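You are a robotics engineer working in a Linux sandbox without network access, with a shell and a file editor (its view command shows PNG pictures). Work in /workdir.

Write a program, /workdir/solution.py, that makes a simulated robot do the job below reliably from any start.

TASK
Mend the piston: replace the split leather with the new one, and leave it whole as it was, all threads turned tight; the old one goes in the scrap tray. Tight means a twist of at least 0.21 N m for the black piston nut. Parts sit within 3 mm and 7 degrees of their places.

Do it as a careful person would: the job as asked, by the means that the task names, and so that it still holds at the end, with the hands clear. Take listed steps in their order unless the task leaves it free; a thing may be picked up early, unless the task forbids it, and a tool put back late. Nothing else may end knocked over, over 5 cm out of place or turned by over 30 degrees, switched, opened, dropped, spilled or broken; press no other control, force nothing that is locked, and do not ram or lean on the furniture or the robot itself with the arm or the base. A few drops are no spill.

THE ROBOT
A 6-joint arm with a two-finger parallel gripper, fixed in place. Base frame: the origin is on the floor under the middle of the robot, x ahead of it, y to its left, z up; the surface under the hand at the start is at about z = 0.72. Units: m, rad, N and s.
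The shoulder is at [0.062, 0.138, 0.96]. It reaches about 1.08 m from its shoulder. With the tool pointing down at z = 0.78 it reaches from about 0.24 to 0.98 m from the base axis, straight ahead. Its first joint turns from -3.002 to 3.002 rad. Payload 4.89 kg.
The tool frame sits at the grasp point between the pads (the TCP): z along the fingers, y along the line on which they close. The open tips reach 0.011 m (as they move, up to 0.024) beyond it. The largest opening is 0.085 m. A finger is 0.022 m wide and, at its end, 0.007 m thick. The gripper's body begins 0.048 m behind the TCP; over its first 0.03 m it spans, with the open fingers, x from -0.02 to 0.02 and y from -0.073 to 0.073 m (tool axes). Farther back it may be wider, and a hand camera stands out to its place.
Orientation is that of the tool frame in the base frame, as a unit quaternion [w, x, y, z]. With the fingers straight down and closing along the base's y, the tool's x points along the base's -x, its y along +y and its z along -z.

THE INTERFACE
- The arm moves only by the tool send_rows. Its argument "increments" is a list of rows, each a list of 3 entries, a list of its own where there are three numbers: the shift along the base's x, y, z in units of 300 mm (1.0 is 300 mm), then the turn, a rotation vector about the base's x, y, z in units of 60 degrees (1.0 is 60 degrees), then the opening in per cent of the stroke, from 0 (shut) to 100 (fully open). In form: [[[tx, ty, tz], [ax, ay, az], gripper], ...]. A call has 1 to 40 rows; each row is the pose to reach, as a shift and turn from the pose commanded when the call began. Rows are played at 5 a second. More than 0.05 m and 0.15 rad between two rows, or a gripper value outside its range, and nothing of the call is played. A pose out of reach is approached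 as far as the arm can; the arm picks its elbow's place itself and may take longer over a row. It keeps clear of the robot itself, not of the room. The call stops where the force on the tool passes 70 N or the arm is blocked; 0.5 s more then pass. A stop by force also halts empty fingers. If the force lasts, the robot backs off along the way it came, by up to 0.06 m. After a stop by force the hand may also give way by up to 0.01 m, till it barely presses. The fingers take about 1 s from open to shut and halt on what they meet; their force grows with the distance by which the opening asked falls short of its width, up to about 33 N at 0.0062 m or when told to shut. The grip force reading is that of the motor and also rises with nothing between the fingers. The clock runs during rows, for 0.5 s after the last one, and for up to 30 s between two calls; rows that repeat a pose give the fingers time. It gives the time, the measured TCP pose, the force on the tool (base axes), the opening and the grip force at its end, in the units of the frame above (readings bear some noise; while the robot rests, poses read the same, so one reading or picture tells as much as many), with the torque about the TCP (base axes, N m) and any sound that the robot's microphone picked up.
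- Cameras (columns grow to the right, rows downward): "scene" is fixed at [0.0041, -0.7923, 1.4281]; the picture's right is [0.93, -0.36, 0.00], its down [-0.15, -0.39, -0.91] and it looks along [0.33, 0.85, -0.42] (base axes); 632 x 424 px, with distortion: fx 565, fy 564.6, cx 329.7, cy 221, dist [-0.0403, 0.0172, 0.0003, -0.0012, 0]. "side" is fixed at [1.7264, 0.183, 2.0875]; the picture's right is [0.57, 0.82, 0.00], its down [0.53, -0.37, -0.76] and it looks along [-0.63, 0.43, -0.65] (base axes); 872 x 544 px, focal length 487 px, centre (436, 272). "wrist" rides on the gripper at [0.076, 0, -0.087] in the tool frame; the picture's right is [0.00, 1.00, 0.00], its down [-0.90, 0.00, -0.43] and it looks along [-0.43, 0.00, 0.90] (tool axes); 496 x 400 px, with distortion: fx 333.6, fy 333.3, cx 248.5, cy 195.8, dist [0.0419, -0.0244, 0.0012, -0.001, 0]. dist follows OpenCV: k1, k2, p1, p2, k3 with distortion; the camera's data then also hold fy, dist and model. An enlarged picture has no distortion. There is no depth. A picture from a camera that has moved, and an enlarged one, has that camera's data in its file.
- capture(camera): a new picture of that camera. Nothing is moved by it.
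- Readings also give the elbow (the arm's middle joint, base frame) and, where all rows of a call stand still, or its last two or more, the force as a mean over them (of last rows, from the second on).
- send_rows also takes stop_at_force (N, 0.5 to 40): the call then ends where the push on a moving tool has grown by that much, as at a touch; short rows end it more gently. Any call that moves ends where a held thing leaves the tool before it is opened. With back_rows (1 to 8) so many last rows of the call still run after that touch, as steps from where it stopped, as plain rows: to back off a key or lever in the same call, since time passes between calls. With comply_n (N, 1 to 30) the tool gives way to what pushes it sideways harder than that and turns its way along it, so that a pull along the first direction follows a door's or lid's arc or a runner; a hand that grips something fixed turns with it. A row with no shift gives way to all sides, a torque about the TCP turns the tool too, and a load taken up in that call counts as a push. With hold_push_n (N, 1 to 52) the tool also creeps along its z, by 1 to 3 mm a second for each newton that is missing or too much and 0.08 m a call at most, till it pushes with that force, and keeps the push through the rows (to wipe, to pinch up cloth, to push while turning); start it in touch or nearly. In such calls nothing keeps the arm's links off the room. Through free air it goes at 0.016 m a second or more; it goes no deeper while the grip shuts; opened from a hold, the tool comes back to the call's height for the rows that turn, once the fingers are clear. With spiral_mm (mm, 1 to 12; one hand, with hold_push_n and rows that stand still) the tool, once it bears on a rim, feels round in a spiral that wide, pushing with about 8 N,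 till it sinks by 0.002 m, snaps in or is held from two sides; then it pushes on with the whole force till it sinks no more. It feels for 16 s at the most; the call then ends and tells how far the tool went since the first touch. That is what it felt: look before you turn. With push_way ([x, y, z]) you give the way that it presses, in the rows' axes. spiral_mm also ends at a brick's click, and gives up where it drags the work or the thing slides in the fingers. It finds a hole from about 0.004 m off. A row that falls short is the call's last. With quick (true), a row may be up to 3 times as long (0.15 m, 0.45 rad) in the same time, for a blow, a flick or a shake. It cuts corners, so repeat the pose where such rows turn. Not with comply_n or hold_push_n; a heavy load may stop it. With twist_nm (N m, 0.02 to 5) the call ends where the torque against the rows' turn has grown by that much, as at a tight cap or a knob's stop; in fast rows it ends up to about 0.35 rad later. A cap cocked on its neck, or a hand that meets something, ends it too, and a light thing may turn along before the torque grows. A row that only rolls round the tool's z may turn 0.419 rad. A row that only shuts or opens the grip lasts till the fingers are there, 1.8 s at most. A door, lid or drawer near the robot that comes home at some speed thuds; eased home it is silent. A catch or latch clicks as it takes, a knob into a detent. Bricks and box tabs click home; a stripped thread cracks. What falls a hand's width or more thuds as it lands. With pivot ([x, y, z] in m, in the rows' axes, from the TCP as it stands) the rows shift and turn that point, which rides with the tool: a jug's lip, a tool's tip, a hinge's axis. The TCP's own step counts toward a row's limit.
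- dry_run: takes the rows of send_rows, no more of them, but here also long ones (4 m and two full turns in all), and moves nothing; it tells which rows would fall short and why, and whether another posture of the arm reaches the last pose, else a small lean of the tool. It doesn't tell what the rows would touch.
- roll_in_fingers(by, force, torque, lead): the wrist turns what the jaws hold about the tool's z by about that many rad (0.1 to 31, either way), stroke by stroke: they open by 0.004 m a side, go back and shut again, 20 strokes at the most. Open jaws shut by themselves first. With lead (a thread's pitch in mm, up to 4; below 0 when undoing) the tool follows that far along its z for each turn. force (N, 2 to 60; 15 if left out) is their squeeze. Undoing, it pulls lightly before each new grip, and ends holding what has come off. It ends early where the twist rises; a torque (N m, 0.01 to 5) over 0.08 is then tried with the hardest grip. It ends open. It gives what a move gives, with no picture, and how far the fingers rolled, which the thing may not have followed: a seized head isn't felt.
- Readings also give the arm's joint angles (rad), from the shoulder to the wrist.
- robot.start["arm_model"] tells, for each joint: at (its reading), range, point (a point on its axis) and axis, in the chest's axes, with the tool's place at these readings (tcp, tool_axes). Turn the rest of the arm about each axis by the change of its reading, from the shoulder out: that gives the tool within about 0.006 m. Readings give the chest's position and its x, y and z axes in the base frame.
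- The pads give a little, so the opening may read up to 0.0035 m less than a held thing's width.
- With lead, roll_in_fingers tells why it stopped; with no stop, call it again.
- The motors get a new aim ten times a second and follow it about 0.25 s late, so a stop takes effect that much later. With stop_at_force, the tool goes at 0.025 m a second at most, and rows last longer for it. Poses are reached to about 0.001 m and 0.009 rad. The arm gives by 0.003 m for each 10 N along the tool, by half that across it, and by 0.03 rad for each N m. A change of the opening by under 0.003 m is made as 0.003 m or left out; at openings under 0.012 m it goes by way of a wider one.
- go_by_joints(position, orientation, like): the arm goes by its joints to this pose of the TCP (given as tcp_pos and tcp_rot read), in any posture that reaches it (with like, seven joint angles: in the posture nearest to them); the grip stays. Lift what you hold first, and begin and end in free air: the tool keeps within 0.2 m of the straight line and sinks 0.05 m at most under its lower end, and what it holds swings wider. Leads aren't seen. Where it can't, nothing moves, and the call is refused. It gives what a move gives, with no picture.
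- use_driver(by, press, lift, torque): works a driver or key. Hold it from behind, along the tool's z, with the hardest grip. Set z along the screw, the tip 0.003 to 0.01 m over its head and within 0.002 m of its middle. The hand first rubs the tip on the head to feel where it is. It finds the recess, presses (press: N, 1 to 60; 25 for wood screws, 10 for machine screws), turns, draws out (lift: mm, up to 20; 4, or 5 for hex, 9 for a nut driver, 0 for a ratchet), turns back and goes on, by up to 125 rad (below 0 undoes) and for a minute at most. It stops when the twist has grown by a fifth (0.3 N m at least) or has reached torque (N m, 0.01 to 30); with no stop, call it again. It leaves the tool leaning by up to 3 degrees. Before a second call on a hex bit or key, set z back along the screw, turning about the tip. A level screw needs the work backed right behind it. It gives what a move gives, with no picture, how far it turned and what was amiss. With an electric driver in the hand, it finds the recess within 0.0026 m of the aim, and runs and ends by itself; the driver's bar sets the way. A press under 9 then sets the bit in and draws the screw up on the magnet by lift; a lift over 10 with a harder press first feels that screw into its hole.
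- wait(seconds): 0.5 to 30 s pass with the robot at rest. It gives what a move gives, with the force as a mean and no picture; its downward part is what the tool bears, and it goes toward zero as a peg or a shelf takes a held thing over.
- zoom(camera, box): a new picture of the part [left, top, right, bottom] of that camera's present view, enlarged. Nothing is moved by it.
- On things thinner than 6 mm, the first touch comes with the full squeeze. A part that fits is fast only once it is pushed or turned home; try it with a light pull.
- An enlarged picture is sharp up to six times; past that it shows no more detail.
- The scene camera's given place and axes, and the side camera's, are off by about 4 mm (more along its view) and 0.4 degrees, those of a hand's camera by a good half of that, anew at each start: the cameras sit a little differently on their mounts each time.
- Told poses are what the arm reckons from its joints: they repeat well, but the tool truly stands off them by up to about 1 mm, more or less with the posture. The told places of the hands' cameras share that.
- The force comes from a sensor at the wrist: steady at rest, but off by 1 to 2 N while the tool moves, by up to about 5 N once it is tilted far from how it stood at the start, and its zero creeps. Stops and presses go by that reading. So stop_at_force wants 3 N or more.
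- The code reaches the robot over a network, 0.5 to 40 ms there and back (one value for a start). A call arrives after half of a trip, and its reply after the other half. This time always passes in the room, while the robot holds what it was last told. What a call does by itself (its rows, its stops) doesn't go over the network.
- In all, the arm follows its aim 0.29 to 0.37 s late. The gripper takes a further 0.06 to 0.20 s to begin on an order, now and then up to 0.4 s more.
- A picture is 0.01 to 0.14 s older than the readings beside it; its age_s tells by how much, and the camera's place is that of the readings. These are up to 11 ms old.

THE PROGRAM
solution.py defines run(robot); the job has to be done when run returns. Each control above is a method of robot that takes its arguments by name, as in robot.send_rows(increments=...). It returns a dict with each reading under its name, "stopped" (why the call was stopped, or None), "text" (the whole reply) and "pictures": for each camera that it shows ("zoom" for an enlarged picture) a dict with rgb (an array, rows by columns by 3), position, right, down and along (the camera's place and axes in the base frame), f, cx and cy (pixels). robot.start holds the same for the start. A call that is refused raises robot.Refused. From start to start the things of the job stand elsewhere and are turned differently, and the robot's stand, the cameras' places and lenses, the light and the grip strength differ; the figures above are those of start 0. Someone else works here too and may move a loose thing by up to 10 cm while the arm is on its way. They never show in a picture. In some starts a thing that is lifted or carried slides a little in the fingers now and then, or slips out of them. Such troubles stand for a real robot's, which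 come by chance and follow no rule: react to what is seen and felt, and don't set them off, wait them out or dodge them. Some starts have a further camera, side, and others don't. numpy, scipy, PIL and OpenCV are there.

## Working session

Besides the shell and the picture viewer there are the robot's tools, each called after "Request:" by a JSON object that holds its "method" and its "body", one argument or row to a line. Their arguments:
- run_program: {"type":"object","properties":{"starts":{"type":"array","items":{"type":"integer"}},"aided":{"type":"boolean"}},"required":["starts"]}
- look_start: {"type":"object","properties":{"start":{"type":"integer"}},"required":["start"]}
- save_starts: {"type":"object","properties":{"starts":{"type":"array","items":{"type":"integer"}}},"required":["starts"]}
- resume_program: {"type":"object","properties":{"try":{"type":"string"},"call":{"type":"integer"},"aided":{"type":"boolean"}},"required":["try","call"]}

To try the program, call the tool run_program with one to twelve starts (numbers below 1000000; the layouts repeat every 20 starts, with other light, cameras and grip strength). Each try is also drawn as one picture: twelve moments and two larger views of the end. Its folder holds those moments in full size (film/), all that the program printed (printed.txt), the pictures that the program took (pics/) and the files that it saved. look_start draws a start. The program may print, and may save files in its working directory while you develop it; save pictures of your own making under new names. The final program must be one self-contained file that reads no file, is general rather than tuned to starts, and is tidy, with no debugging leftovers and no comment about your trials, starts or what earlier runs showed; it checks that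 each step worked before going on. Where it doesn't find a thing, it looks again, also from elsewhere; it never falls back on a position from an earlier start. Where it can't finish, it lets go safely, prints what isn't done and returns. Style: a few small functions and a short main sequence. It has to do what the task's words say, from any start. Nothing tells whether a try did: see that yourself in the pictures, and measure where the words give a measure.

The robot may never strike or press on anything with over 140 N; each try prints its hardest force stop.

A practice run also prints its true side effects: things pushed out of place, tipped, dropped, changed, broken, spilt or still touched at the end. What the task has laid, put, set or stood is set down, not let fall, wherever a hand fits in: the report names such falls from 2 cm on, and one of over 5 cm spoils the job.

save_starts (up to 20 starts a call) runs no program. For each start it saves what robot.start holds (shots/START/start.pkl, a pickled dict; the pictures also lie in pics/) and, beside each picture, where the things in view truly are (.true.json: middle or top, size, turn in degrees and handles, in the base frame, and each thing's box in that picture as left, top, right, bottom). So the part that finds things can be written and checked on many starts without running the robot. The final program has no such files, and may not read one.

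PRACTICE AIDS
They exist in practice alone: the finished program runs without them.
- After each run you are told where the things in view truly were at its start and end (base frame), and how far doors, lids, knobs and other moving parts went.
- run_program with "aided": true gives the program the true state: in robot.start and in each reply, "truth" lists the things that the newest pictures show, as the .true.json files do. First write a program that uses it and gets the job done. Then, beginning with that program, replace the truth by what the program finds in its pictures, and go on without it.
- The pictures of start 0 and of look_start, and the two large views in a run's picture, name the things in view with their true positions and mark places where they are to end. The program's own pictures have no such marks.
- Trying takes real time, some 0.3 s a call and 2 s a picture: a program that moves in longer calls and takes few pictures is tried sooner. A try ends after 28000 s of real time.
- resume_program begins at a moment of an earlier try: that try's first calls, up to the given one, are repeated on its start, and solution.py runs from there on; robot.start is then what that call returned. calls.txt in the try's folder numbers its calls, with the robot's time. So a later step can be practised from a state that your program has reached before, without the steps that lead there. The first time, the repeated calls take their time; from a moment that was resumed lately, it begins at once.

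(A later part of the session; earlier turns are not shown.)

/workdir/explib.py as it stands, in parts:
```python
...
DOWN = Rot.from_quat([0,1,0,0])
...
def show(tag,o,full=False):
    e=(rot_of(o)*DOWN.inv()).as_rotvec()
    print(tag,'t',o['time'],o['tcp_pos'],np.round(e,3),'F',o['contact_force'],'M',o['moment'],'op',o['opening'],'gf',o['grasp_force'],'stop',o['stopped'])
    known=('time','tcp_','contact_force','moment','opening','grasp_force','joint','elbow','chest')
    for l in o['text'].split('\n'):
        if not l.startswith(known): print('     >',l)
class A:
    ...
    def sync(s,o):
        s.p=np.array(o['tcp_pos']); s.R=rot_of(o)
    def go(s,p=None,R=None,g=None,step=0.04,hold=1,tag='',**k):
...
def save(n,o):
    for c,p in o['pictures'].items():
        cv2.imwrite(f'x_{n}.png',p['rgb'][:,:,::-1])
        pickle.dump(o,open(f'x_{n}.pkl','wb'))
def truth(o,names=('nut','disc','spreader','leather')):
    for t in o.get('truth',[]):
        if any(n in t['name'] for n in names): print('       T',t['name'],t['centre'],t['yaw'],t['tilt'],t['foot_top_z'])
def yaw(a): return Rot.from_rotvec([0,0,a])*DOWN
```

```bash
cd /workdir; cat explib.py > solution.py; cat >> solution.py <<'EOF'
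def run(robot):
    a=A(robot); a.g=0
    P=np.array([0.78,0.37,0.0])
    def pic(n):
        c=robot.capture(camera='wrist'); save(n,c); truth(c,['nut'])
    a.go(R=yaw(1.5)); a.go(P+[0,0,0.83],R=DOWN)
    e=P+[0,0,0.83]-a.o['tcp_pos']; e[2]=0
    a.go(P+e+[0,0,0.815]); pic('a')
    a.go(P+e+[0,0,0.795],step=0.002,stop_at_force=4); pic('b')
    o=robot.roll_in_fingers(by=3.0,force=30,lead=1.5,torque=0.3); show('roll',o); pic('c')
    for i in range(3):
        o=robot.roll_in_fingers(by=20,force=30,lead=1.5,torque=0.3); show('roll',o); pic(f'd{i}')
        if o['stopped']: break
    a.sync(o); a.g=o['opening']/0.00085
    a.go(g=0,hold=3)
    for i in range(8):
        a.go(R=Rot.from_rotvec([0,0,-0.03])*a.R,hold=2,tag='tw')
        if abs(a.o['moment'][2])>0.33: break
    pic('e')
EOF
```

```text
(no output)
```

Request:
{"method": "resume_program", "body": {
  "try": "004_start0",
  "call": 75,
  "aided": true
}}

```text
start 0: the program ran to its end; ended at 542 s after 17 calls; force stops 0; side effects: pp nut is still touched; picture: runs/008_start0/film.png
truly, at the start (base frame, m): new leather middle [0.612, 0.242, 0.726], turned 106.0 degrees; brass spreader middle [0.78, 0.37, 0.748], turned -90.0 degrees; red valve disc middle [0.78, 0.37, 0.763], turned -90.0 degrees; black piston nut middle [0.78, 0.37, 0.775], turned -90.0 degrees; split leather middle [0.78, 0.37, 0.741], turned -90.0 degrees; scrap top [0.609, 0.011, 0.724], turned -94.0 degrees; scrap tray middle [0.609, 0.011, 0.731], turned -94.0 degrees
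truly, at the end (base frame, m): new leather middle [0.612, 0.242, 0.726], turned 106.0 degrees; brass spreader middle [0.78, 0.37, 0.748], turned -90.0 degrees; red valve disc middle [0.78, 0.37, 0.763], turned -90.0 degrees; black piston nut middle [0.78, 0.37, 0.775], turned -122.0 degrees; split leather middle [0.78, 0.37, 0.741], turned -90.0 degrees; scrap top [0.609, 0.011, 0.724], turned -94.0 degrees; blue dripper middle [0.774, 0.592, 0.743], turned -90.0 degrees; blue dripper middle [0.818, 0.592, 0.743], turned -90.0 degrees; red dripper middle [0.862, 0.592, 0.743], turned -90.0 degrees; white stopper middle [0.906, 0.592, 0.739], turned -90.0 degrees; red dripper middle [0.774, 0.638, 0.743], turned -90.0 degrees; green dripper middle [0.818, 0.638, 0.743], turned -90.0 degrees; white stopper middle [0.862, 0.638, 0.739], turned -90.0 degrees; pump piston leaflet middle [1.079, 0.385, 0.853], turned -97.0 degrees; red dripper middle [0.906, 0.638, 0.743], turned -90.0 degrees; scrap tray middle [0.609, 0.011, 0.731], turned -94.0 degrees
3, -0.02, 0.0] op 0.0304 gf 32.5 stop None
 go[0.7797 0.3706 0.815 ] t 358.2 [0.7796, 0.3707, 0.8151] [-0.002  0.004  0.004] F [-0.3, -0.4, -0.6] M [0.1, -0.01, -0.01] op 0.0304 gf 32.8 stop None
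       T black piston nut [0.779, 0.371, 0.794] -99.0 0 [0.786, 0.802]
 go[0.7797 0.3706 0.795 ] t 360.1 [0.7801, 0.3695, 0.8057] [0.    0.004 0.002] F [-0.4, -0.8, 0.1] M [0.07, -0.04, -0.03] op 0.0304 gf 32.6 stop stopped in row 7: the force on the tool changed by as much as was asked; the commanded pose now lies on the row's line, as far along as the tool got
     > stopped in row 7: the force on the tool changed by as much as was asked; the commanded pose now lies on the row's line, as far along as the tool got
       T black piston nut [0.78, 0.37, 0.784] -101.0 0 [0.777, 0.792]
roll t 377.5 [0.78, 0.3695, 0.8052] [ 0.002  0.002 -0.904] F [-0.2, 0.2, -0.7] M [0.01, -0.02, -0.02] op 0.0451 gf 0.2 stop None
     > mean force: [-0.21, -0.07, -0.51]
     > fingers rolled: 3.002
     > strokes: 3
       T black piston nut [0.78, 0.37, 0.784] 88.0 0 [0.776, 0.791]
roll t 446.0 [0.7803, 0.3696, 0.8017] [ 0.008  0.005 -2.292] F [-0.3, -0.5, -0.3] M [0.09, -0.03, -0.03] op 0.0451 gf 0.0 stop None
     > mean force: [-0.32, -0.38, -0.56]
     > fingers rolled: 17.104
     > strokes: 6
       T black piston nut [0.78, 0.37, 0.78] -172.0 0 [0.772, 0.787]
roll t 512.7 [0.7796, 0.3694, 0.7985] [ 0.005 -0.015 -2.277] F [-0.4, -0.6, -0.8] M [0.1, -0.04, -0.02] op 0.0451 gf 0.0 stop None
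     > mean force: [-0.44, -0.47, -0.58]
     > fingers rolled: 15.708
     > strokes: 6
       T black piston nut [0.78, 0.37, 0.776] 8.0 0 [0.768, 0.783]
roll t 538.5 [0.78, 0.3696, 0.7977] [-0.008 -0.012 -0.283] F [-0.1, 0.0, -0.2] M [0.01, 0.03, -0.01] op 0.0451 gf 0.1 stop the twist at the wrist rose to the torque asked for
     > mean force: [-0.18, -0.23, -0.43]
     > fingers rolled: 1.815
     > strokes: 3
     > stopped: the twist at the wrist rose to the torque asked for
       T black piston nut [0.78, 0.37, 0.775] -122.0 0 [0.768, 0.783]
 go[0.78   0.3696 0.7977] t 540.6 [0.78, 0.3696, 0.7977] [-0.008 -0.012 -0.283] F [-0.6, -1.0, 0.6] M [-0.06, 0.16, -0.08] op 0.03 gf 32.8 stop None
     > mean force: [-0.22, -0.23, -0.1]
tw go[0.78   0.3696 0.7977] t 541.8 [0.78, 0.3696, 0.7977] [-0.008 -0.012 -0.307] F [0.4, -0.3, -0.9] M [0.08, -0.11, 0.38] op 0.03 gf 32.7 stop None
     > mean force: [-0.38, -0.76, -0.51]
       T black piston nut [0.78, 0.37, 0.775] -122.0 0 [0.768, 0.783]
```

```bash
cd /workdir; D=$(ls -d runs/* | tail -1); cat $D/printed.txt | head -30| cut -c1-250
```

```text
 go[0.7801 0.3697 0.8412] t 353.8 [0.7802, 0.3697, 0.8412] [0.    0.    1.501] F [-0.7, 0.1, -0.3] M [0.01, -0.07, -0.03] op 0.0304 gf 32.6 stop None
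 go[0.78 0.37 0.83] t 357.1 [0.7803, 0.3694, 0.8298] [-0.002  0.004  0.002] F [-0.3, -0.6, -0.5] M [0.13, -0.02, 0.0] op 0.0304 gf 32.5 stop None
 go[0.7797 0.3706 0.815 ] t 358.2 [0.7796, 0.3707, 0.8151] [-0.002  0.004  0.004] F [-0.3, -0.4, -0.6] M [0.1, -0.01, -0.01] op 0.0304 gf 32.8 stop None
       T black piston nut [0.779, 0.371, 0.794] -99.0 0 [0.786, 0.802]
 go[0.7797 0.3706 0.795 ] t 360.1 [0.7801, 0.3695, 0.8057] [0.    0.004 0.002] F [-0.4, -0.8, 0.1] M [0.07, -0.04, -0.03] op 0.0304 gf 32.6 stop stopped in row 7: the force on the tool changed by as much as was asked; the commanded pose now lies on t
     > stopped in row 7: the force on the tool changed by as much as was asked; the commanded pose now lies on the row's line, as far along as the tool got
       T black piston nut [0.78, 0.37, 0.784] -101.0 0 [0.777, 0.792]
roll t 377.5 [0.78, 0.3695, 0.8052] [ 0.002  0.002 -0.904] F [-0.2, 0.2, -0.7] M [0.01, -0.02, -0.02] op 0.0451 gf 0.2 stop None
     > mean force: [-0.21, -0.07, -0.51]
     > fingers rolled: 3.002
     > strokes: 3
       T black piston nut [0.78, 0.37, 0.784] 88.0 0 [0.776, 0.791]
roll t 446.0 [0.7803, 0.3696, 0.8017] [ 0.008  0.005 -2.292] F [-0.3, -0.5, -0.3] M [0.09, -0.03, -0.03] op 0.0451 gf 0.0 stop None
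     > mean force: [-0.32, -0.38, -0.56]
     > fingers rolled: 17.104
     > strokes: 6
       T black piston nut [0.78, 0.37, 0.78] -172.0 0 [0.772, 0.787]
roll t 512.7 [0.7796, 0.3694, 0.7985] [ 0.005 -0.015 -2.277] F [-0.4, -0.6, -0.8] M [0.1, -0.04, -0.02] op 0.0451 gf 0.0 stop None
     > mean force: [-0.44, -0.47, -0.58]
     > fingers rolled: 15.708
     > strokes: 6
       T black piston nut [0.78, 0.37, 0.776] 8.0 0 [0.768, 0.783]
roll t 538.5 [0.78, 0.3696, 0.7977] [-0.008 -0.012 -0.283] F [-0.1, 0.0, -0.2] M [0.01, 0.03, -0.01] op 0.0451 gf 0.1 stop the twist at the wrist rose to the torque asked for
     > mean force: [-0.18, -0.23, -0.43]
     > fingers rolled: 1.815
     > strokes: 3
     > stopped: the twist at the wrist rose to the torque asked for
       T black piston nut [0.78, 0.37, 0.775] -122.0 0 [0.768, 0.783]
 go[0.78   0.3696 0.7977] t 540.6 [0.78, 0.3696, 0.7977] [-0.008 -0.012 -0.283] F [-0.6, -1.0, 0.6] M [-0.06, 0.16, -0.08] op 0.03 gf 32.8 stop None
     > mean force: [-0.22, -0.23, -0.1]
```

```bash
cd /workdir; cat explib.py > solution.py; cat >> solution.py <<'EOF'
import io,contextlib
def show(*a,**k): pass
def px(p,X):
    d=np.array(X)-p['position']; z=d@p['along']
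    return p['cx']+p['f']*(d@p['right'])/z, p['cy']+p['f']*(d@p['down'])/z, p['f']/z
def run(robot):
    a=A(robot); T={}
    def pic(n,X=None,r=None):
        o=robot.capture(camera='wrist'); pickle.dump(o,open(f'x_{n}.pkl','wb'))
        for t in o['truth']: T[t['name']]=np.array(t.get('centre',t.get('top')))
        if X is not None:
            u,v,s=px(o['pictures']['wrist'],X); h=s*r
            o=robot.zoom(camera='wrist',box=[int(u-h),int(v-h),int(u+h),int(v+h)]); pickle.dump(o,open(f'x_{n}z.pkl','wb'))
    for t in robot.start['truth']: T[t['name']]=np.array(t.get('centre',t.get('top')))
    a.go([0.6,0.3,1.05],DOWN); pic('s0')
    a.go([0.6,0.05,1.05],DOWN); pic('s1')
    N=T['black piston nut']; top=N+[0,0,0.0075]
    a.go(top+[0,0,0.15]); pic('n0')
    a.go(top+[0,0,0.065],yaw(-np.pi/2)); pic('c0',top,0.024)
    a.go(top+[0,0,0.014]); pic('c1',top,0.024)
    a.go(R=DOWN); pic('c4',top,0.024)
    a.go(R=yaw(np.pi/2)); pic('c2',top,0.024)
    a.go(top+[0,0,0.065]); pic('c3',top,0.024)
    L=T['new leather']
    a.go([L[0],L[1],0.85],DOWN); a.go([L[0],L[1],0.81]); pic('l',L+[0,0,0.006],0.036)
    L=T['scrap']
    a.go([L[0]+0.03,L[1],0.84]); pic('t')
    a.go(N*[1,1,0]+[-0.15,0,0.95]); pic('p')
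EOF
```

```text
(no output)
```

Request:
{"method": "run_program", "body": {
  "starts": [1,2,4,7,8,10,11,12,13,16,17,19],
  "aided": true
}}

```text
start 1: the program ran to its end; ended at 31 s after 29 calls; force stops 0; side effects: none; picture: runs/009_start1/film.png
truly, at the start (base frame, m): new leather middle [0.738, 0.199, 0.726], turned 83.0 degrees; brass spreader middle [0.68, 0.32, 0.748], turned -90.0 degrees; red valve disc middle [0.68, 0.32, 0.763], turned -90.0 degrees; black piston nut middle [0.68, 0.32, 0.775], turned -90.0 degrees; split leather middle [0.68, 0.32, 0.741], turned -90.0 degrees; scrap top [0.472, 0.039, 0.724], turned -88.0 degrees; scrap tray middle [0.472, 0.039, 0.731], turned -88.0 degrees
truly, at the end (base frame, m): new leather middle [0.738, 0.199, 0.726], turned 83.0 degrees; brass spreader middle [0.68, 0.32, 0.748], turned -90.0 degrees; red valve disc middle [0.68, 0.32, 0.763], turned -90.0 degrees; black piston nut middle [0.68, 0.32, 0.775], turned -90.0 degrees; split leather middle [0.68, 0.32, 0.741], turned -90.0 degrees; scrap top [0.472, 0.039, 0.724], turned -88.0 degrees; blue dripper middle [0.674, 0.542, 0.743], turned -90.0 degrees; blue dripper middle [0.718, 0.542, 0.743], turned -90.0 degrees; scrap tray middle [0.472, 0.039, 0.731], turned -88.0 degrees; red dripper middle [0.674, 0.588, 0.743], turned -90.0 degrees; red dripper middle [0.762, 0.542, 0.743], turned -90.0 degrees; green dripper middle [0.718, 0.588, 0.743], turned -90.0 degrees; white stopper middle [0.762, 0.588, 0.739], turned -90.0 degrees; red dripper middle [0.806, 0.588, 0.743], turned -90.0 degrees

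start 2: the program ran to its end; ended at 30 s after 29 calls; force stops 0; side effects: none; picture: runs/009_start2/film.png
truly, at the start (base frame, m): new leather middle [0.857, 0.261, 0.726], turned 11.0 degrees; brass spreader middle [0.78, 0.42, 0.748], turned -90.0 degrees; red valve disc middle [0.78, 0.42, 0.763], turned -90.0 degrees; black piston nut middle [0.78, 0.42, 0.775], turned -90.0 degrees; split leather middle [0.78, 0.42, 0.741], turned -90.0 degrees; scrap top [0.644, 0.074, 0.724], turned -64.0 degrees; scrap tray middle [0.644, 0.074, 0.731], turned -64.0 degrees; bee house leaflet middle [0.851, -0.13, 0.853], turned 90.0 degrees
truly, at the end (base frame, m): new leather middle [0.857, 0.261, 0.726], turned 11.0 degrees; brass spreader middle [0.78, 0.42, 0.748], turned -90.0 degrees; red valve disc middle [0.78, 0.42, 0.763], turned -90.0 degrees; black piston nut middle [0.78, 0.42, 0.775], turned -90.0 degrees; split leather middle [0.78, 0.42, 0.741], turned -90.0 degrees; scrap top [0.644, 0.074, 0.724], turned -64.0 degrees; blue dripper middle [0.774, 0.642, 0.743], turned -90.0 degrees; blue dripper middle [0.818, 0.642, 0.743], turned -90.0 degrees; red dripper middle [0.774, 0.688, 0.743], turned -90.0 degrees; red dripper middle [0.862, 0.642, 0.743], turned -90.0 degrees; green dripper middle [0.818, 0.688, 0.743], turned -90.0 degrees; white stopper middle [0.906, 0.642, 0.739], turned -90.0 degrees; white stopper middle [0.862, 0.688, 0.739], turned -90.0 degrees; scrap tray middle [0.644, 0.074, 0.731], turned -64.0 degrees; red dripper middle [0.906, 0.688, 0.743], turned -90.0 degrees

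start 4: the program ran to its end; ended at 30 s after 29 calls; force stops 0; side effects: none; picture: runs/009_start4/film.png
truly, at the start (base frame, m): new leather middle [0.789, 0.253, 0.726], turned 129.0 degrees; brass spreader middle [0.68, 0.27, 0.748], turned -90.0 degrees; red valve disc middle [0.68, 0.27, 0.763], turned -90.0 degrees; black piston nut middle [0.68, 0.27, 0.775], turned -90.0 degrees; split leather middle [0.68, 0.27, 0.741], turned -90.0 degrees; scrap top [0.708, 0.042, 0.724], turned -123.0 degrees; bee house leaflet middle [0.751, -0.28, 0.853], turned 90.0 degrees; scrap tray middle [0.708, 0.042, 0.731], turned -123.0 degrees
truly, at the end (base frame, m): new leather middle [0.789, 0.253, 0.726], turned 129.0 degrees; brass spreader middle [0.68, 0.27, 0.748], turned -90.0 degrees; red valve disc middle [0.68, 0.27, 0.763], turned -90.0 degrees; black piston nut middle [0.68, 0.27, 0.775], turned -90.0 degrees; split leather middle [0.68, 0.27, 0.741], turned -90.0 degrees; scrap top [0.708, 0.042, 0.724], turned -123.0 degrees; blue dripper middle [0.674, 0.492, 0.743], turned -90.0 degrees; blue dripper middle [0.718, 0.492, 0.743], turned -90.0 degrees; scrap tray middle [0.708, 0.042, 0.731], turned -123.0 degrees; red dripper middle [0.674, 0.538, 0.743], turned -90.0 degrees; green dripper middle [0.718, 0.538, 0.743], turned -90.0 degrees; white stopper middle [0.762, 0.538, 0.739], turned -90.0 degrees

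start 7: the program ran to its end; ended at 29 s after 29 calls; force stops 0; side effects: none; picture: runs/009_start7/film.png
truly, at the start (base frame, m): new leather middle [0.733, 0.052, 0.726], turned -46.0 degrees; brass spreader middle [0.73, 0.22, 0.748], turned -90.0 degrees; red valve disc middle [0.73, 0.22, 0.763], turned -90.0 degrees; black piston nut middle [0.73, 0.22, 0.775], turned -90.0 degrees; split leather middle [0.73, 0.22, 0.741], turned -90.0 degrees; scrap top [0.618, -0.118, 0.724], turned -101.0 degrees; blue dripper middle [0.724, 0.442, 0.743], turned -90.0 degrees; red dripper middle [0.724, 0.488, 0.743], turned -90.0 degrees; blue dripper middle [0.768, 0.442, 0.743], turned -90.0 degrees; green dripper middle [0.768, 0.488, 0.743], turned -90.0 degrees; red dripper middle [0.812, 0.442, 0.743], turned -90.0 degrees; white stopper middle [0.812, 0.488, 0.739], turned -90.0 degrees
truly, at the end (base frame, m): new leather middle [0.733, 0.052, 0.726], turned -46.0 degrees; brass spreader middle [0.73, 0.22, 0.748], turned -90.0 degrees; red valve disc middle [0.73, 0.22, 0.763], turned -90.0 degrees; black piston nut middle [0.73, 0.22, 0.775], turned -90.0 degrees; split leather middle [0.73, 0.22, 0.741], turned -90.0 degrees; scrap top [0.618, -0.118, 0.724], turned -101.0 degrees; blue dripper middle [0.724, 0.442, 0.743], turned -90.0 degrees; blue dripper middle [0.768, 0.442, 0.743], turned -90.0 degrees; red dripper middle [0.724, 0.488, 0.743], turned -90.0 degrees; red dripper middle [0.812, 0.442, 0.743], turned -90.0 degrees; green dripper middle [0.768, 0.488, 0.743], turned -90.0 degrees; scrap tray middle [0.618, -0.118, 0.731], turned -101.0 degrees; white stopper middle [0.856, 0.442, 0.739], turned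 -90.0 degrees; white stopper middle [0.812, 0.488, 0.739], turned -90.0 degrees; red dripper middle [0.856, 0.488, 0.743], turned -90.0 degrees

start 8: the program ran to its end; ended at 29 s after 29 calls; force stops 0; side effects: none; picture: runs/009_start8/film.png
truly, at the start (base frame, m): new leather middle [0.665, 0.235, 0.726], turned -94.0 degrees; brass spreader middle [0.63, 0.32, 0.748], turned -90.0 degrees; red valve disc middle [0.63, 0.32, 0.763], turned -90.0 degrees; black piston nut middle [0.63, 0.32, 0.775], turned -90.0 degrees; split leather middle [0.63, 0.32, 0.741], turned -90.0 degrees; scrap top [0.526, 0.062, 0.724], turned -70.0 degrees; scrap tray middle [0.526, 0.062, 0.731], turned -70.0 degrees; pump piston leaflet middle [0.909, 0.282, 0.853], turned -89.0 degrees
truly, at the end (base frame, m): new leather middle [0.665, 0.235, 0.726], turned -94.0 degrees; brass spreader middle [0.63, 0.32, 0.748], turned -90.0 degrees; red valve disc middle [0.63, 0.32, 0.763], turned -90.0 degrees; black piston nut middle [0.63, 0.32, 0.775], turned -90.0 degrees; split leather middle [0.63, 0.32, 0.741], turned -90.0 degrees; scrap top [0.526, 0.062, 0.724], turned -70.0 degrees; blue dripper middle [0.624, 0.542, 0.743], turned -90.0 degrees; scrap tray middle [0.526, 0.062, 0.731], turned -70.0 degrees; blue dripper middle [0.668, 0.542, 0.743], turned -90.0 degrees; red dripper middle [0.624, 0.588, 0.743], turned -90.0 degrees; red dripper middle [0.712, 0.542, 0.743], turned -90.0 degrees; green dripper middle [0.668, 0.588, 0.743], turned -90.0 degrees; white stopper middle [0.712, 0.588, 0.739], turned -90.0 degrees; pump piston leaflet middle [0.909, 0.282, 0.853], turned -89.0 degrees

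start 10: the program ran to its end; ended at 30 s after 29 calls; force stops 0; side effects: none; picture: runs/009_start10/film.png
truly, at the start (base frame, m): new leather middle [0.761, 0.097, 0.726], turned -167.0 degrees; brass spreader middle [0.68, 0.37, 0.748], turned -90.0 degrees; red valve disc middle [0.68, 0.37, 0.763], turned -90.0 degrees; black piston nut middle [0.68, 0.37, 0.775], turned -90.0 degrees; split leather middle [0.68, 0.37, 0.741], turned -90.0 degrees; scrap top [0.519, 0.045, 0.724], turned -85.0 degrees
truly, at the end (base frame, m): new leather middle [0.761, 0.097, 0.726], turned -167.0 degrees; brass spreader middle [0.68, 0.37, 0.748], turned -90.0 degrees; red valve disc middle [0.68, 0.37, 0.763], turned -90.0 degrees; black piston nut middle [0.68, 0.37, 0.775], turned -90.0 degrees; split leather middle [0.68, 0.37, 0.741], turned -90.0 degrees; scrap top [0.519, 0.045, 0.724], turned -85.0 degrees; blue dripper middle [0.674, 0.592, 0.743], turned -90.0 degrees; blue dripper middle [0.718, 0.592, 0.743], turned -90.0 degrees; red dripper middle [0.674, 0.638, 0.743], turned -90.0 degrees; red dripper middle [0.762, 0.592, 0.743], turned -90.0 degrees; green dripper middle [0.718, 0.638, 0.743], turned -90.0 degrees; scrap tray middle [0.519, 0.045, 0.731], turned -85.0 degrees; white stopper middle [0.762, 0.638, 0.739], turned -90.0 degrees

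start 11: the program ran to its end; ended at 31 s after 29 calls; force stops 0; side effects: none; picture: runs/009_start11/film.png
truly, at the start (base frame, m): new leather middle [0.86, 0.076, 0.726], turned 105.0 degrees; brass spreader middle [0.78, 0.32, 0.748], turned -90.0 degrees; red valve disc middle [0.78, 0.32, 0.763], turned -90.0 degrees; black piston nut middle [0.78, 0.32, 0.775], turned -90.0 degrees; split leather middle [0.78, 0.32, 0.741], turned -90.0 degrees; scrap top [0.581, 0.065, 0.724], turned -75.0 degrees; scrap tray middle [0.581, 0.065, 0.731], turned -75.0 degrees
truly, at the end (base frame, m): new leather middle [0.86, 0.076, 0.726], turned 105.0 degrees; brass spreader middle [0.78, 0.32, 0.748], turned -90.0 degrees; red valve disc middle [0.78, 0.32, 0.763], turned -90.0 degrees; black piston nut middle [0.78, 0.32, 0.775], turned -90.0 degrees; split leather middle [0.78, 0.32, 0.741], turned -90.0 degrees; scrap top [0.581, 0.065, 0.724], turned -75.0 degrees; blue dripper middle [0.774, 0.542, 0.743], turned -90.0 degrees; scrap tray middle [0.581, 0.065, 0.731], turned -75.0 degrees; blue dripper middle [0.818, 0.542, 0.743], turned -90.0 degrees; red dripper middle [0.774, 0.588, 0.743], turned -90.0 degrees; red dripper middle [0.862, 0.542, 0.743], turned -90.0 degrees; green dripper middle [0.818, 0.588, 0.743], turned -90.0 degrees; white stopper middle [0.906, 0.542, 0.739], turned -90.0 degrees; white stopper middle [0.862, 0.588, 0.739], turned -90.0 degrees; red dripper middle [0.906, 0.588, 0.743], turned -90.0 degrees

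start 12: the program ran to its end; ended at 31 s after 29 calls; force stops 0; side effects: none; picture: runs/009_start12/film.png
truly, at the start (base frame, m): new leather middle [0.716, 0.404, 0.726], turned 46.0 degrees; brass spreader middle [0.63, 0.37, 0.748], turned -90.0 degrees; red valve disc middle [0.63, 0.37, 0.763], turned -90.0 degrees; black piston nut middle [0.63, 0.37, 0.775], turned -90.0 degrees; split leather middle [0.63, 0.37, 0.741], turned -90.0 degrees; scrap top [0.459, 0.071, 0.724], turned -109.0 degrees; blue dripper middle [0.624, 0.592, 0.743], turned -90.0 degrees; scrap tray middle [0.459, 0.071, 0.731], turned -109.0 degrees; blue dripper middle [0.668, 0.592, 0.743], turned -90.0 degrees; red dripper middle [0.624, 0.638, 0.743], turned -90.0 degrees; red dripper middle [0.712, 0.592, 0.743], turned -90.0 degrees; green dripper middle [0.668, 0.638, 0.743], turned -90.0 degrees; pump piston leaflet middle [0.884, 0.334, 0.853], turned -94.0 degrees; white stopper middle [0.756, 0.592, 0.739], turned -90.0 degrees; white stopper middle [0.712, 0.638, 0.739], turned -90.0 degrees
truly, at the end (base frame, m): new leather middle [0.716, 0.404, 0.726], turned 46.0 degrees; brass spreader middle [0.63, 0.37, 0.748], turned -90.0 degrees; red valve disc middle [0.63, 0.37, 0.763], turned -90.0 degrees; black piston nut middle [0.63, 0.37, 0.775], turned -90.0 degrees; split leather middle [0.63, 0.37, 0.741], turned -90.0 degrees; scrap top [0.459, 0.071, 0.724], turned -109.0 degrees; blue dripper middle [0.624, 0.592, 0.743], turned -90.0 degrees; blue dripper middle [0.668, 0.592, 0.743], turned -90.0 degrees; red dripper middle [0.624, 0.638, 0.743], turned -90.0 degrees; scrap tray middle [0.459, 0.071, 0.731], turned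 -109.0 degrees; red dripper middle [0.712, 0.592, 0.743], turned -90.0 degrees; green dripper middle [0.668, 0.638, 0.743], turned -90.0 degrees; white stopper middle [0.756, 0.592, 0.739], turned -90.0 degrees; white stopper middle [0.712, 0.638, 0.739], turned -90.0 degrees; pump piston leaflet middle [0.884, 0.334, 0.853], turned -94.0 degrees; red dripper middle [0.756, 0.638, 0.743], turned -90.0 degrees

start 13: the program ran to its end; ended at 32 s after 29 calls; force stops 0; side effects: none; picture: runs/009_start13/film.png
truly, at the start (base frame, m): new leather middle [0.592, 0.191, 0.726], turned -23.0 degrees; red valve disc middle [0.73, 0.27, 0.763], turned -90.0 degrees; black piston nut middle [0.73, 0.27, 0.775], turned -90.0 degrees; split leather middle [0.73, 0.27, 0.741], turned -90.0 degrees; scrap top [0.6, -0.109, 0.724], turned -109.0 degrees; scrap tray middle [0.6, -0.109, 0.731], turned -109.0 degrees
truly, at the end (base frame, m): new leather middle [0.592, 0.191, 0.726], turned -23.0 degrees; brass spreader middle [0.73, 0.27, 0.748], turned -90.0 degrees; red valve disc middle [0.73, 0.27, 0.763], turned -90.0 degrees; black piston nut middle [0.73, 0.27, 0.775], turned -90.0 degrees; split leather middle [0.73, 0.27, 0.741], turned -90.0 degrees; scrap top [0.6, -0.109, 0.724], turned -109.0 degrees; blue dripper middle [0.724, 0.492, 0.743], turned -90.0 degrees; blue dripper middle [0.768, 0.492, 0.743], turned -90.0 degrees; red dripper middle [0.724, 0.538, 0.743], turned -90.0 degrees; green dripper middle [0.768, 0.538, 0.743], turned -90.0 degrees; pump piston leaflet middle [0.964, 0.232, 0.853], turned -86.0 degrees; white stopper middle [0.812, 0.538, 0.739], turned -90.0 degrees; scrap tray middle [0.6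, -0.109, 0.731], turned -109.0 degrees

start 16: the program ran to its end; ended at 29 s after 29 calls; force stops 0; side effects: none; picture: runs/009_start16/film.png
truly, at the start (base frame, m): new leather middle [0.73, 0.006, 0.726], turned 98.0 degrees; brass spreader middle [0.73, 0.22, 0.748], turned -90.0 degrees; red valve disc middle [0.73, 0.22, 0.763], turned -90.0 degrees; black piston nut middle [0.73, 0.22, 0.775], turned -90.0 degrees; split leather middle [0.73, 0.22, 0.741], turned -90.0 degrees; scrap top [0.548, -0.153, 0.724], turned -117.0 degrees; blue dripper middle [0.724, 0.442, 0.743], turned -90.0 degrees; red dripper middle [0.724, 0.488, 0.743], turned -90.0 degrees; blue dripper middle [0.768, 0.442, 0.743], turned -90.0 degrees
truly, at the end (base frame, m): new leather middle [0.73, 0.006, 0.726], turned 98.0 degrees; brass spreader middle [0.73, 0.22, 0.748], turned -90.0 degrees; red valve disc middle [0.73, 0.22, 0.763], turned -90.0 degrees; black piston nut middle [0.73, 0.22, 0.775], turned -90.0 degrees; split leather middle [0.73, 0.22, 0.741], turned -90.0 degrees; scrap top [0.548, -0.153, 0.724], turned -117.0 degrees; blue dripper middle [0.724, 0.442, 0.743], turned -90.0 degrees; blue dripper middle [0.768, 0.442, 0.743], turned -90.0 degrees; red dripper middle [0.724, 0.488, 0.743], turned -90.0 degrees; red dripper middle [0.812, 0.442, 0.743], turned -90.0 degrees; green dripper middle [0.768, 0.488, 0.743], turned -90.0 degrees; white stopper middle [0.856, 0.442, 0.739], turned -90.0 degrees; white stopper middle [0.812, 0.488, 0.739], turned -90.0 degrees; red dripper middle [0.856, 0.488, 0.743], turned -90.0 degrees; scrap tray middle [0.548, -0.153, 0.731], turned -117.0 degrees

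start 17: the program ran to its end; ended at 29 s after 29 calls; force stops 0; side effects: none; picture: runs/009_start17/film.png
truly, at the start (base frame, m): new leather middle [0.826, 0.36, 0.726], turned -35.0 degrees; brass spreader middle [0.73, 0.32, 0.748], turned -90.0 degrees; red valve disc middle [0.73, 0.32, 0.763], turned -90.0 degrees; black piston nut middle [0.73, 0.32, 0.775], turned -90.0 degrees; split leather middle [0.73, 0.32, 0.741], turned -90.0 degrees; scrap top [0.737, 0.094, 0.724], turned -124.0 degrees
truly, at the end (base frame, m): new leather middle [0.826, 0.36, 0.726], turned -35.0 degrees; brass spreader middle [0.73, 0.32, 0.748], turned -90.0 degrees; red valve disc middle [0.73, 0.32, 0.763], turned -90.0 degrees; black piston nut middle [0.73, 0.32, 0.775], turned -90.0 degrees; split leather middle [0.73, 0.32, 0.741], turned -90.0 degrees; scrap top [0.737, 0.094, 0.724], turned -124.0 degrees; blue dripper middle [0.724, 0.542, 0.743], turned -90.0 degrees; scrap tray middle [0.737, 0.094, 0.731], turned -124.0 degrees; blue dripper middle [0.768, 0.542, 0.743], turned -90.0 degrees; red dripper middle [0.724, 0.588, 0.743], turned -90.0 degrees; red dripper middle [0.812, 0.542, 0.743], turned -90.0 degrees; green dripper middle [0.768, 0.588, 0.743], turned -90.0 degrees; white stopper middle [0.812, 0.588, 0.739], turned -90.0 degrees; red dripper middle [0.856, 0.588, 0.743], turned -90.0 degrees

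start 19: the program ran to its end; ended at 29 s after 29 calls; force stops 0; side effects: none; picture: runs/009_start19/film.png
truly, at the start (base frame, m): new leather middle [0.707, 0.168, 0.726], turned -54.0 degrees; brass spreader middle [0.78, 0.27, 0.748], turned -90.0 degrees; red valve disc middle [0.78, 0.27, 0.763], turned -90.0 degrees; black piston nut middle [0.78, 0.27, 0.775], turned -90.0 degrees; split leather middle [0.78, 0.27, 0.741], turned -90.0 degrees; scrap top [0.644, -0.021, 0.724], turned -111.0 degrees; scrap tray middle [0.644, -0.021, 0.731], turned -111.0 degrees
truly, at the end (base frame, m): new leather middle [0.707, 0.168, 0.726], turned -54.0 degrees; brass spreader middle [0.78, 0.27, 0.748], turned -90.0 degrees; red valve disc middle [0.78, 0.27, 0.763], turned -90.0 degrees; black piston nut middle [0.78, 0.27, 0.775], turned -90.0 degrees; split leather middle [0.78, 0.27, 0.741], turned -90.0 degrees; scrap top [0.644, -0.021, 0.724], turned -111.0 degrees; blue dripper middle [0.774, 0.492, 0.743], turned -90.0 degrees; blue dripper middle [0.818, 0.492, 0.743], turned -90.0 degrees; red dripper middle [0.774, 0.538, 0.743], turned -90.0 degrees; scrap tray middle [0.644, -0.021, 0.731], turned -111.0 degrees; red dripper middle [0.862, 0.492, 0.743], turned -90.0 degrees; green dripper middle [0.818, 0.538, 0.743], turned -90.0 degrees; white stopper middle [0.906, 0.492, 0.739], turned -90.0 degrees; white stopper middle [0.862, 0.538, 0.739], turned -90.0 degrees; red dripper middle [0.906, 0.538, 0.743], turned -90.0 degrees
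```

```bash
cd /workdir; ls runs
```

```text
002_start0
003_start0
004_start0
005_start0
006_start0
007_start0
008_start0
009_start1
009_start10
009_start11
009_start12
009_start13
009_start16
009_start17
009_start19
009_start2
009_start4
009_start7
009_start8
```

```bash
cd /workdir; cat > dev.py <<'EOF'
import pickle,glob,cv2,numpy as np
def load(f):
    o=pickle.load(open(f,'rb')); return o, list(o['pictures'].values())[0]
def grid(ims,cols,W,H=None,labels=None):
    H=H or W; out=[]
    for k,i in enumerate(ims):
        i=np.clip(i,0,255).astype(np.uint8)
        if i.ndim==2: i=np.dstack([i]*3)
        s=min(W/i.shape[1],H/i.shape[0]); i=cv2.resize(i,None,fx=s,fy=s,interpolation=cv2.INTER_AREA if s<1 else cv2.INTER_CUBIC)
        c=np.zeros((H,W,3),np.uint8); c[:min(H,i.shape[0]),:min(W,i.shape[1])]=i[:H,:W]
        if labels: cv2.putText(c,str(labels[k]),(3,14),0,0.5,(255,0,255),1)
        out.append(c)
    while len(out)%cols: out.append(np.zeros((H,W,3),np.uint8))
    cv2.imwrite('/tmp/m.png',np.vstack([np.hstack(out[r:r+cols]) for r in range(0,len(out),cols)])[:,:,::-1])
EOF
python3 -c "
from dev import *
ims=[];lab=[]
for s in (1,7,10,12,13,16,17,19):
    for n in ('s0','c0z','c1z','lz'):
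        ims.append(load(f'runs/009_start{s}/x_{n}.pkl')[1]['rgb']); lab.append(f'{s} {n}')
grid(ims,8,240,220,lab)
o,p=load('runs/009_start1/x_c1z.pkl'); print({k:(v if k!='rgb' else v.shape) for k,v in p.items()})
"
```

```text
{'position': array([0.6805, 0.3962, 0.8834]), 'right': array([ 1.    ,  0.0038, -0.0058]), 'down': array([ 0.0059, -0.904 ,  0.4276]), 'along': array([-0.0036, -0.4276, -0.904 ]), 'f': 1026.6, 'cx': 250.9, 'cy': -13.0, 'age_s': 0.049, 'rgb': (394, 496, 3)}
```

View /tmp/m.png

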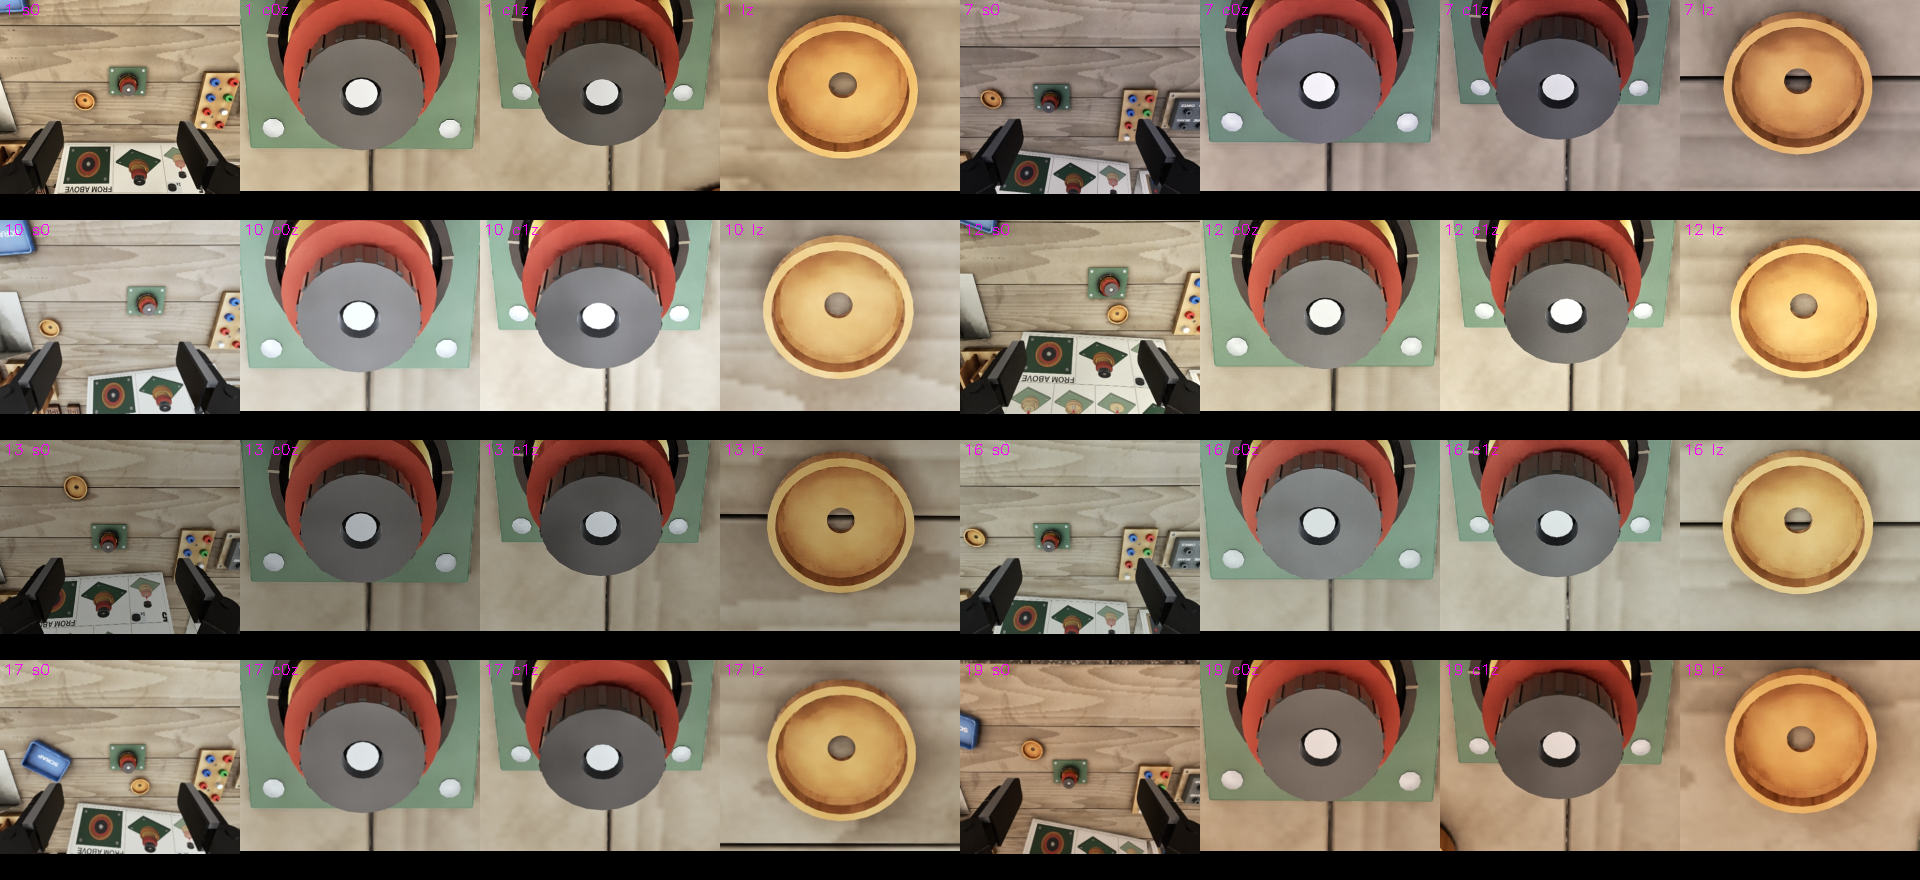

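```bash
cd /workdir; cat > vis0.py <<'EOF'
import numpy as np, cv2
from scipy.spatial.transform import Rotation as Rot
def rot_of(r):
    w,x,y,z=r['tcp_rot']; return Rot.from_quat([x,y,z,w])
class View:
    def __init__(s,o,shift=np.zeros(3)):
        s.pic=p=list(o['pictures'].values())[0]
        s.R=rot_of(o)
        s.eye=np.array(p['position'])+s.R.apply(shift)
        s.axes=np.array([p['right'],p['down'],p['along']])
        s.rgb=p['rgb'].astype(np.float32)
    def pixel(s,X):
        c=(X-s.eye)@s.axes.T; p=s.pic
        x,y=c[...,0]/c[...,2],c[...,1]/c[...,2]
        k1,k2,p1,p2,k3=p.get('dist',np.zeros(5)); q=x*x+y*y; k=1+q*(k1+q*(k2+q*k3))
        x,y=x*k+2*p1*x*y+p2*(q+2*x*x), y*k+p1*(q+2*y*y)+2*p2*x*y
        return p['cx']-0.5+p['f']*x, p['cy']-0.5+p.get('fy',p['f'])*y
    def sample(s,X):
        u,v=s.pixel(X)
        return cv2.remap(s.rgb,u.astype(np.float32),v.astype(np.float32),cv2.INTER_LINEAR,borderMode=cv2.BORDER_REPLICATE)
def edges(v,c,r,band,n=90):
    a=np.arange(n)*2*np.pi/n; d=np.c_[np.cos(a),np.sin(a),0*a]; t=np.linspace(-band,band,41)
    S=v.sample(c+d[:,None]*(r+t)[None,:,None]); S=cv2.GaussianBlur(S,(7,1),1.0)
    G=np.linalg.norm(np.gradient(S,axis=1),axis=2)
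    k=G[:,1:-1].argmax(1)+1; i=np.arange(n)
    g0,g1,g2=G[i,k-1],G[i,k],G[i,k+1]
    off=np.clip(0.5*(g0-g2)/np.minimum(g0-2*g1+g2,-1e-6),-.5,.5)
    return d,t[k]+off*(t[1]-t[0]),g1
def circle(v,c,r,bands=(0.004,0.002,0.001,0.0008)):
    c=np.array(c,float)
    for b in bands:
        d,e,g=edges(v,c,r,b); A=np.c_[d[:,:2],np.ones(len(e))]; w=np.ones(len(e))
        for _ in range(10):
            x=np.linalg.lstsq(A*w[:,None],e*w,rcond=None)[0]; res=e-A@x; w=1/np.sqrt(1+(res/(b/8))**2)**2
        c[:2]+=x[:2]; r+=x[2]
    return c,r,np.mean(np.abs(res)<0.00025)
EOF
python3 -c "
from dev import *; from vis0 import *
np.set_printoptions(precision=2,suppress=True,linewidth=200)
for s in (1,2,4,7,8,10,11,12,13,16,17,19):
    V=[];
    for n in ('c0z','c1z','c2z','c3z','c4z'):
        o,p=load(f'runs/009_start{s}/x_{n}.pkl'); V.append(o)
    T={t['name']:t for t in load(f'runs/009_start{s}/x_n0.pkl')[0]['truth']}
    N=np.array(T['black piston nut']['centre']); N[2]=0.783
    sh=np.zeros(3); 
    for it in range(3):
        A=[];b=[];rs=[]
        for o in V:
            v=View(o,sh); c,r,q=circle(v,N,0.015); rs.append((r*1e3,q))
            ray=c-v.eye; M=np.c_[np.eye(2),-ray[:2]/ray[2]]@v.R.as_matrix()
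            A.append(np.c_[np.eye(2),-M]); b.append(c[:2]-N[:2])
        A=np.vstack(A);b=np.hstack(b); x=np.linalg.lstsq(A[:8],b[:8],rcond=None)[0]; sh=sh+x[2:]
    C=N+[*x[:2],0]
    print(s,'axis err',x[:2]*1e3,'shift',sh*1e3,'res',(A@x-b)*1e3,'r',np.array(rs)[:,0],'q',np.array(rs)[:,1].min().round(2))
    v=View(V[0],sh); c,r,q=circle(v,C-[0,0,0.002],0.004,(0.0005,0.0004)); print('    rod',((c-C)@v.R.as_matrix())*1e3,round(r*1e3,2),round(q,2),end=' ')
    o,p=load(f'runs/009_start{s}/x_lz.pkl'); L=np.array([t for t in o['truth'] if t['name']=='new leather'][0]['centre']); v=View(o,sh)
    for z,r0 in ((0.732,0.028),(0.732,0.0245),(0.723,0.005)):
        c,r,q=circle(v,[L[0],L[1],z],r0,(0.0016,0.001,0.0008)); print('|',(c-L)[:2]*1e3,round(r*1e3,2),round(q,2),end=' ')
    print()
"
```

```text
Traceback (most recent call last):
  File "<string>", line 14, in <module>
    v=View(o,sh); c,r,q=circle(v,N,0.015); rs.append((r*1e3,q))
  File "/workdir/vis0.py", line 8, in __init__
    s.R=rot_of(o)
        ~~~~~~^^^
  File "/workdir/vis0.py", line 4, in rot_of
    w,x,y,z=r['tcp_rot']; return Rot.from_quat([x,y,z,w])
            ~^^^^^^^^^^^
KeyError: 'tcp_rot'
```

```bash
cd /workdir; sed -i 's/        s.R=rot_of(o)\n//; /s.R=rot_of(o)/d; s/s.eye=np.array(p\[.position.\])+s.R.apply(shift)/s.eye=np.array(p["position"])+shift@np.array([p["right"],p["down"],p["along"]])/' vis0.py
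python3 -c "
from dev import *; from vis0 import *
np.set_printoptions(precision=2,suppress=True,linewidth=200)
print(load('runs/009_start1/x_c0.pkl')[0].keys(), load('runs/009_start1/x_c0.pkl')[0]['text'])
for s in (1,2,4,7,8,10,11,12,13,16,17,19):
    V=[];
    for n in ('c0z','c1z','c2z','c3z','c4z'):
        o,p=load(f'runs/009_start{s}/x_{n}.pkl'); V.append(o)
    T={t['name']:t for t in load(f'runs/009_start{s}/x_n0.pkl')[0]['truth']}
    N=np.array(T['black piston nut']['centre']); N[2]=0.783
    sh=np.zeros(3); 
    for it in range(3):
        A=[];b=[];rs=[]
        for o in V:
            v=View(o,sh); c,r,q=circle(v,N,0.015); rs.append((r*1e3,q))
            ray=c-v.eye; M=np.c_[np.eye(2),-ray[:2]/ray[2]]@v.axes.T
            A.append(np.c_[np.eye(2),-M]); b.append(c[:2]-N[:2])
        A=np.vstack(A);b=np.hstack(b); x=np.linalg.lstsq(A[:8],b[:8],rcond=None)[0]; sh=sh+x[2:]
    C=N+[*x[:2],0]
    print(s,'axis err',x[:2]*1e3,'shift',sh*1e3,'res',(A@x-b)*1e3,'r',np.array(rs)[:,0],'q',np.array(rs)[:,1].min().round(2))
    v=View(V[0],sh); c,r,q=circle(v,C-[0,0,0.002],0.004,(0.0005,0.0004)); print('    rod',(c-C)*1e3,round(r*1e3,2),round(q,2),end=' ')
    o,p=load(f'runs/009_start{s}/x_lz.pkl'); L=np.array([t for t in o['truth'] if t['name']=='new leather'][0]['centre']); v=View(o,sh)
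    for z,r0 in ((0.732,0.028),(0.732,0.0245),(0.723,0.005)):
        c,r,q=circle(v,[L[0],L[1],z],r0,(0.0016,0.001,0.0008)); print('|',(c-L)[:2]*1e3,round(r*1e3,2),round(q,2),end=' ')
    print()
"
```

```text
dict_keys(['stopped', 'text', 'taken', 'truth', 'pictures']) taken
1 axis err [0.06 0.31] shift [-0.22 -0.17 -1.17] res [ 0.1  -0.12 -0.1   0.12 -0.07  0.12  0.07 -0.12 -0.36  0.14] r [15.63 15.73 15.74 15.68 15.75] q 0.77
    rod [-0.09  0.06 -2.  ] 4.06 1.0 | [-0.77  0.73] 28.27 0.98 | [-0.77  0.73] 25.15 1.0 | [-0.8   0.74] 5.59 1.0 
2 axis err [ 0.24 -0.21] shift [ 2.87  0.66 -4.67] res [ 0.04 -0.04 -0.04  0.04 -0.05  0.04  0.05 -0.04 -0.35 -0.07] r [15.49 15.51 15.5  15.5  15.53] q 0.78
    rod [-0.06 -0.03 -2.  ] 4.03 1.0 | [ 0.45 -0.28] 28.04 0.99 | [ 0.44 -0.27] 24.95 0.99 | [ 0.45 -0.27] 5.54 1.0 
4 axis err [-0.52  0.08] shift [ 2.81  0.33 -2.96] res [ 0.1  -0.02 -0.1   0.02  0.02  0.01 -0.02 -0.01  0.02 -0.01] r [15.53 15.58 15.52 15.51 15.51] q 0.8
    rod [-0.08 -0.04 -2.  ] 4.05 1.0 | [-1.16  0.4 ] 28.06 0.98 | [-1.17  0.4 ] 24.95 1.0 | [-1.19  0.39] 5.54 1.0 
7 axis err [-0.14 -0.13] shift [ 0.42  1.6  -0.14] res [-0.01 -0.01  0.01  0.01  0.01  0.01 -0.01 -0.01 -0.5  -0.03] r [15.47 15.46 15.47 15.49 15.47] q 0.79
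    rod [ 0.05 -0.05 -2.  ] 4.03 1.0 | [-0.29 -0.53] 27.94 0.99 | [-0.29 -0.53] 24.86 1.0 | [-0.29 -0.52] 5.53 0.97 
8 axis err [-0.06 -0.05] shift [0.43 1.47 2.08] res [ 0.07 -0.11 -0.07  0.11 -0.19  0.11  0.19 -0.11 -0.11 -0.04] r [15.46 15.52 15.46 15.5  15.52] q 0.79
    rod [-0.07  0.04 -2.  ] 4.03 1.0 | [-0.27  0.65] 28.04 1.0 | [-0.28  0.66] 24.94 1.0 | [-0.28  0.67] 5.53 1.0 
10 axis err [ 0.21 -0.73] shift [0.72 0.14 1.25] res [ 0.03 -0.04 -0.03  0.04 -0.07  0.05  0.07 -0.05  0.14 -0.07] r [15.48 15.51 15.5  15.5  15.46] q 0.73
    rod [-0.02 -0.03 -2.  ] 4.05 1.0 | [-0.41 -0.37] 28.04 0.98 | [-0.43 -0.37] 24.91 1.0 | [-0.43 -0.36] 5.52 1.0 
11 axis err [-0.23  0.25] shift [-0.78  0.11  0.34] res [-0.13 -0.04  0.13  0.04 -0.05  0.04  0.05 -0.04  0.18 -0.04] r [15.37 15.28 15.25 15.33 15.26] q 0.79
    rod [ 0.12 -0.02 -2.  ] 4.01 1.0 | [-0.4   0.66] 27.79 1.0 | [-0.42  0.67] 24.7 0.97 | [-0.42  0.66] 5.49 0.98 
12 axis err [-0.22 -0.27] shift [-1.51  0.17 -2.  ] res [ 0.16  0.02 -0.16 -0.02  0.06 -0.01 -0.06  0.01 -0.08  0.09] r [15.49 15.54 15.51 15.49 15.49] q 0.8
    rod [-0.18 -0.09 -2.  ] 4.03 1.0 | [ 0.01 -0.23] 28.04 0.98 | [-0.   -0.25] 24.93 1.0 | [-0.01 -0.25] 5.54 0.99 
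13 axis err [-0.1  -0.27] shift [-0.19  1.83 -3.97] res [-0.01 -0.07  0.01  0.07 -0.03  0.07  0.03 -0.07 -0.35  0.31] r [15.6  15.64 15.67 15.66 15.67] q 0.79
    rod [-0.01  0.03 -2.  ] 4.04 1.0 | [-0.69 -0.06] 28.23 0.98 | [-0.72 -0.07] 25.13 1.0 | [-0.74 -0.07] 5.59 1.0 
16 axis err [0.11 0.12] shift [0.89 2.72 2.18] res [-0.15 -0.01  0.15  0.01  0.02  0.01 -0.02 -0.01 -0.07  0.18] r [15.34 15.26 15.32 15.39 15.29] q 0.76
    rod [ 0.14 -0.04 -2.  ] 4.0 1.0 | [ 0.45 -0.05] 27.86 0.99 | [ 0.42 -0.05] 24.76 0.99 | [ 0.44 -0.03] 5.5 0.94 
17 axis err [-0.15 -0.03] shift [-0.52 -0.45  2.6 ] res [-0.02  0.02  0.02 -0.02  0.07 -0.02 -0.07  0.02 -0.13 -0.18] r [15.3  15.19 15.18 15.27 15.19] q 0.77
    rod [ 0.01 -0.1  -2.  ] 4.04 1.0 | [ 0.4  -0.09] 27.7 0.99 | [ 0.38 -0.08] 24.59 1.0 | [ 0.4  -0.09] 5.44 1.0 
19 axis err [-0.02  0.01] shift [0.08 2.38 2.37] res [-0.09 -0.06  0.09  0.07 -0.13  0.07  0.13 -0.07 -0.12  0.37] r [15.44 15.48 15.49 15.49 15.44] q 0.77
    rod [ 0.1  -0.01 -2.  ] 4.06 1.0 | [-0.29  0.24] 27.98 1.0 | [-0.3   0.24] 24.88 1.0 | [-0.29  0.27] 5.51 0.99 
```

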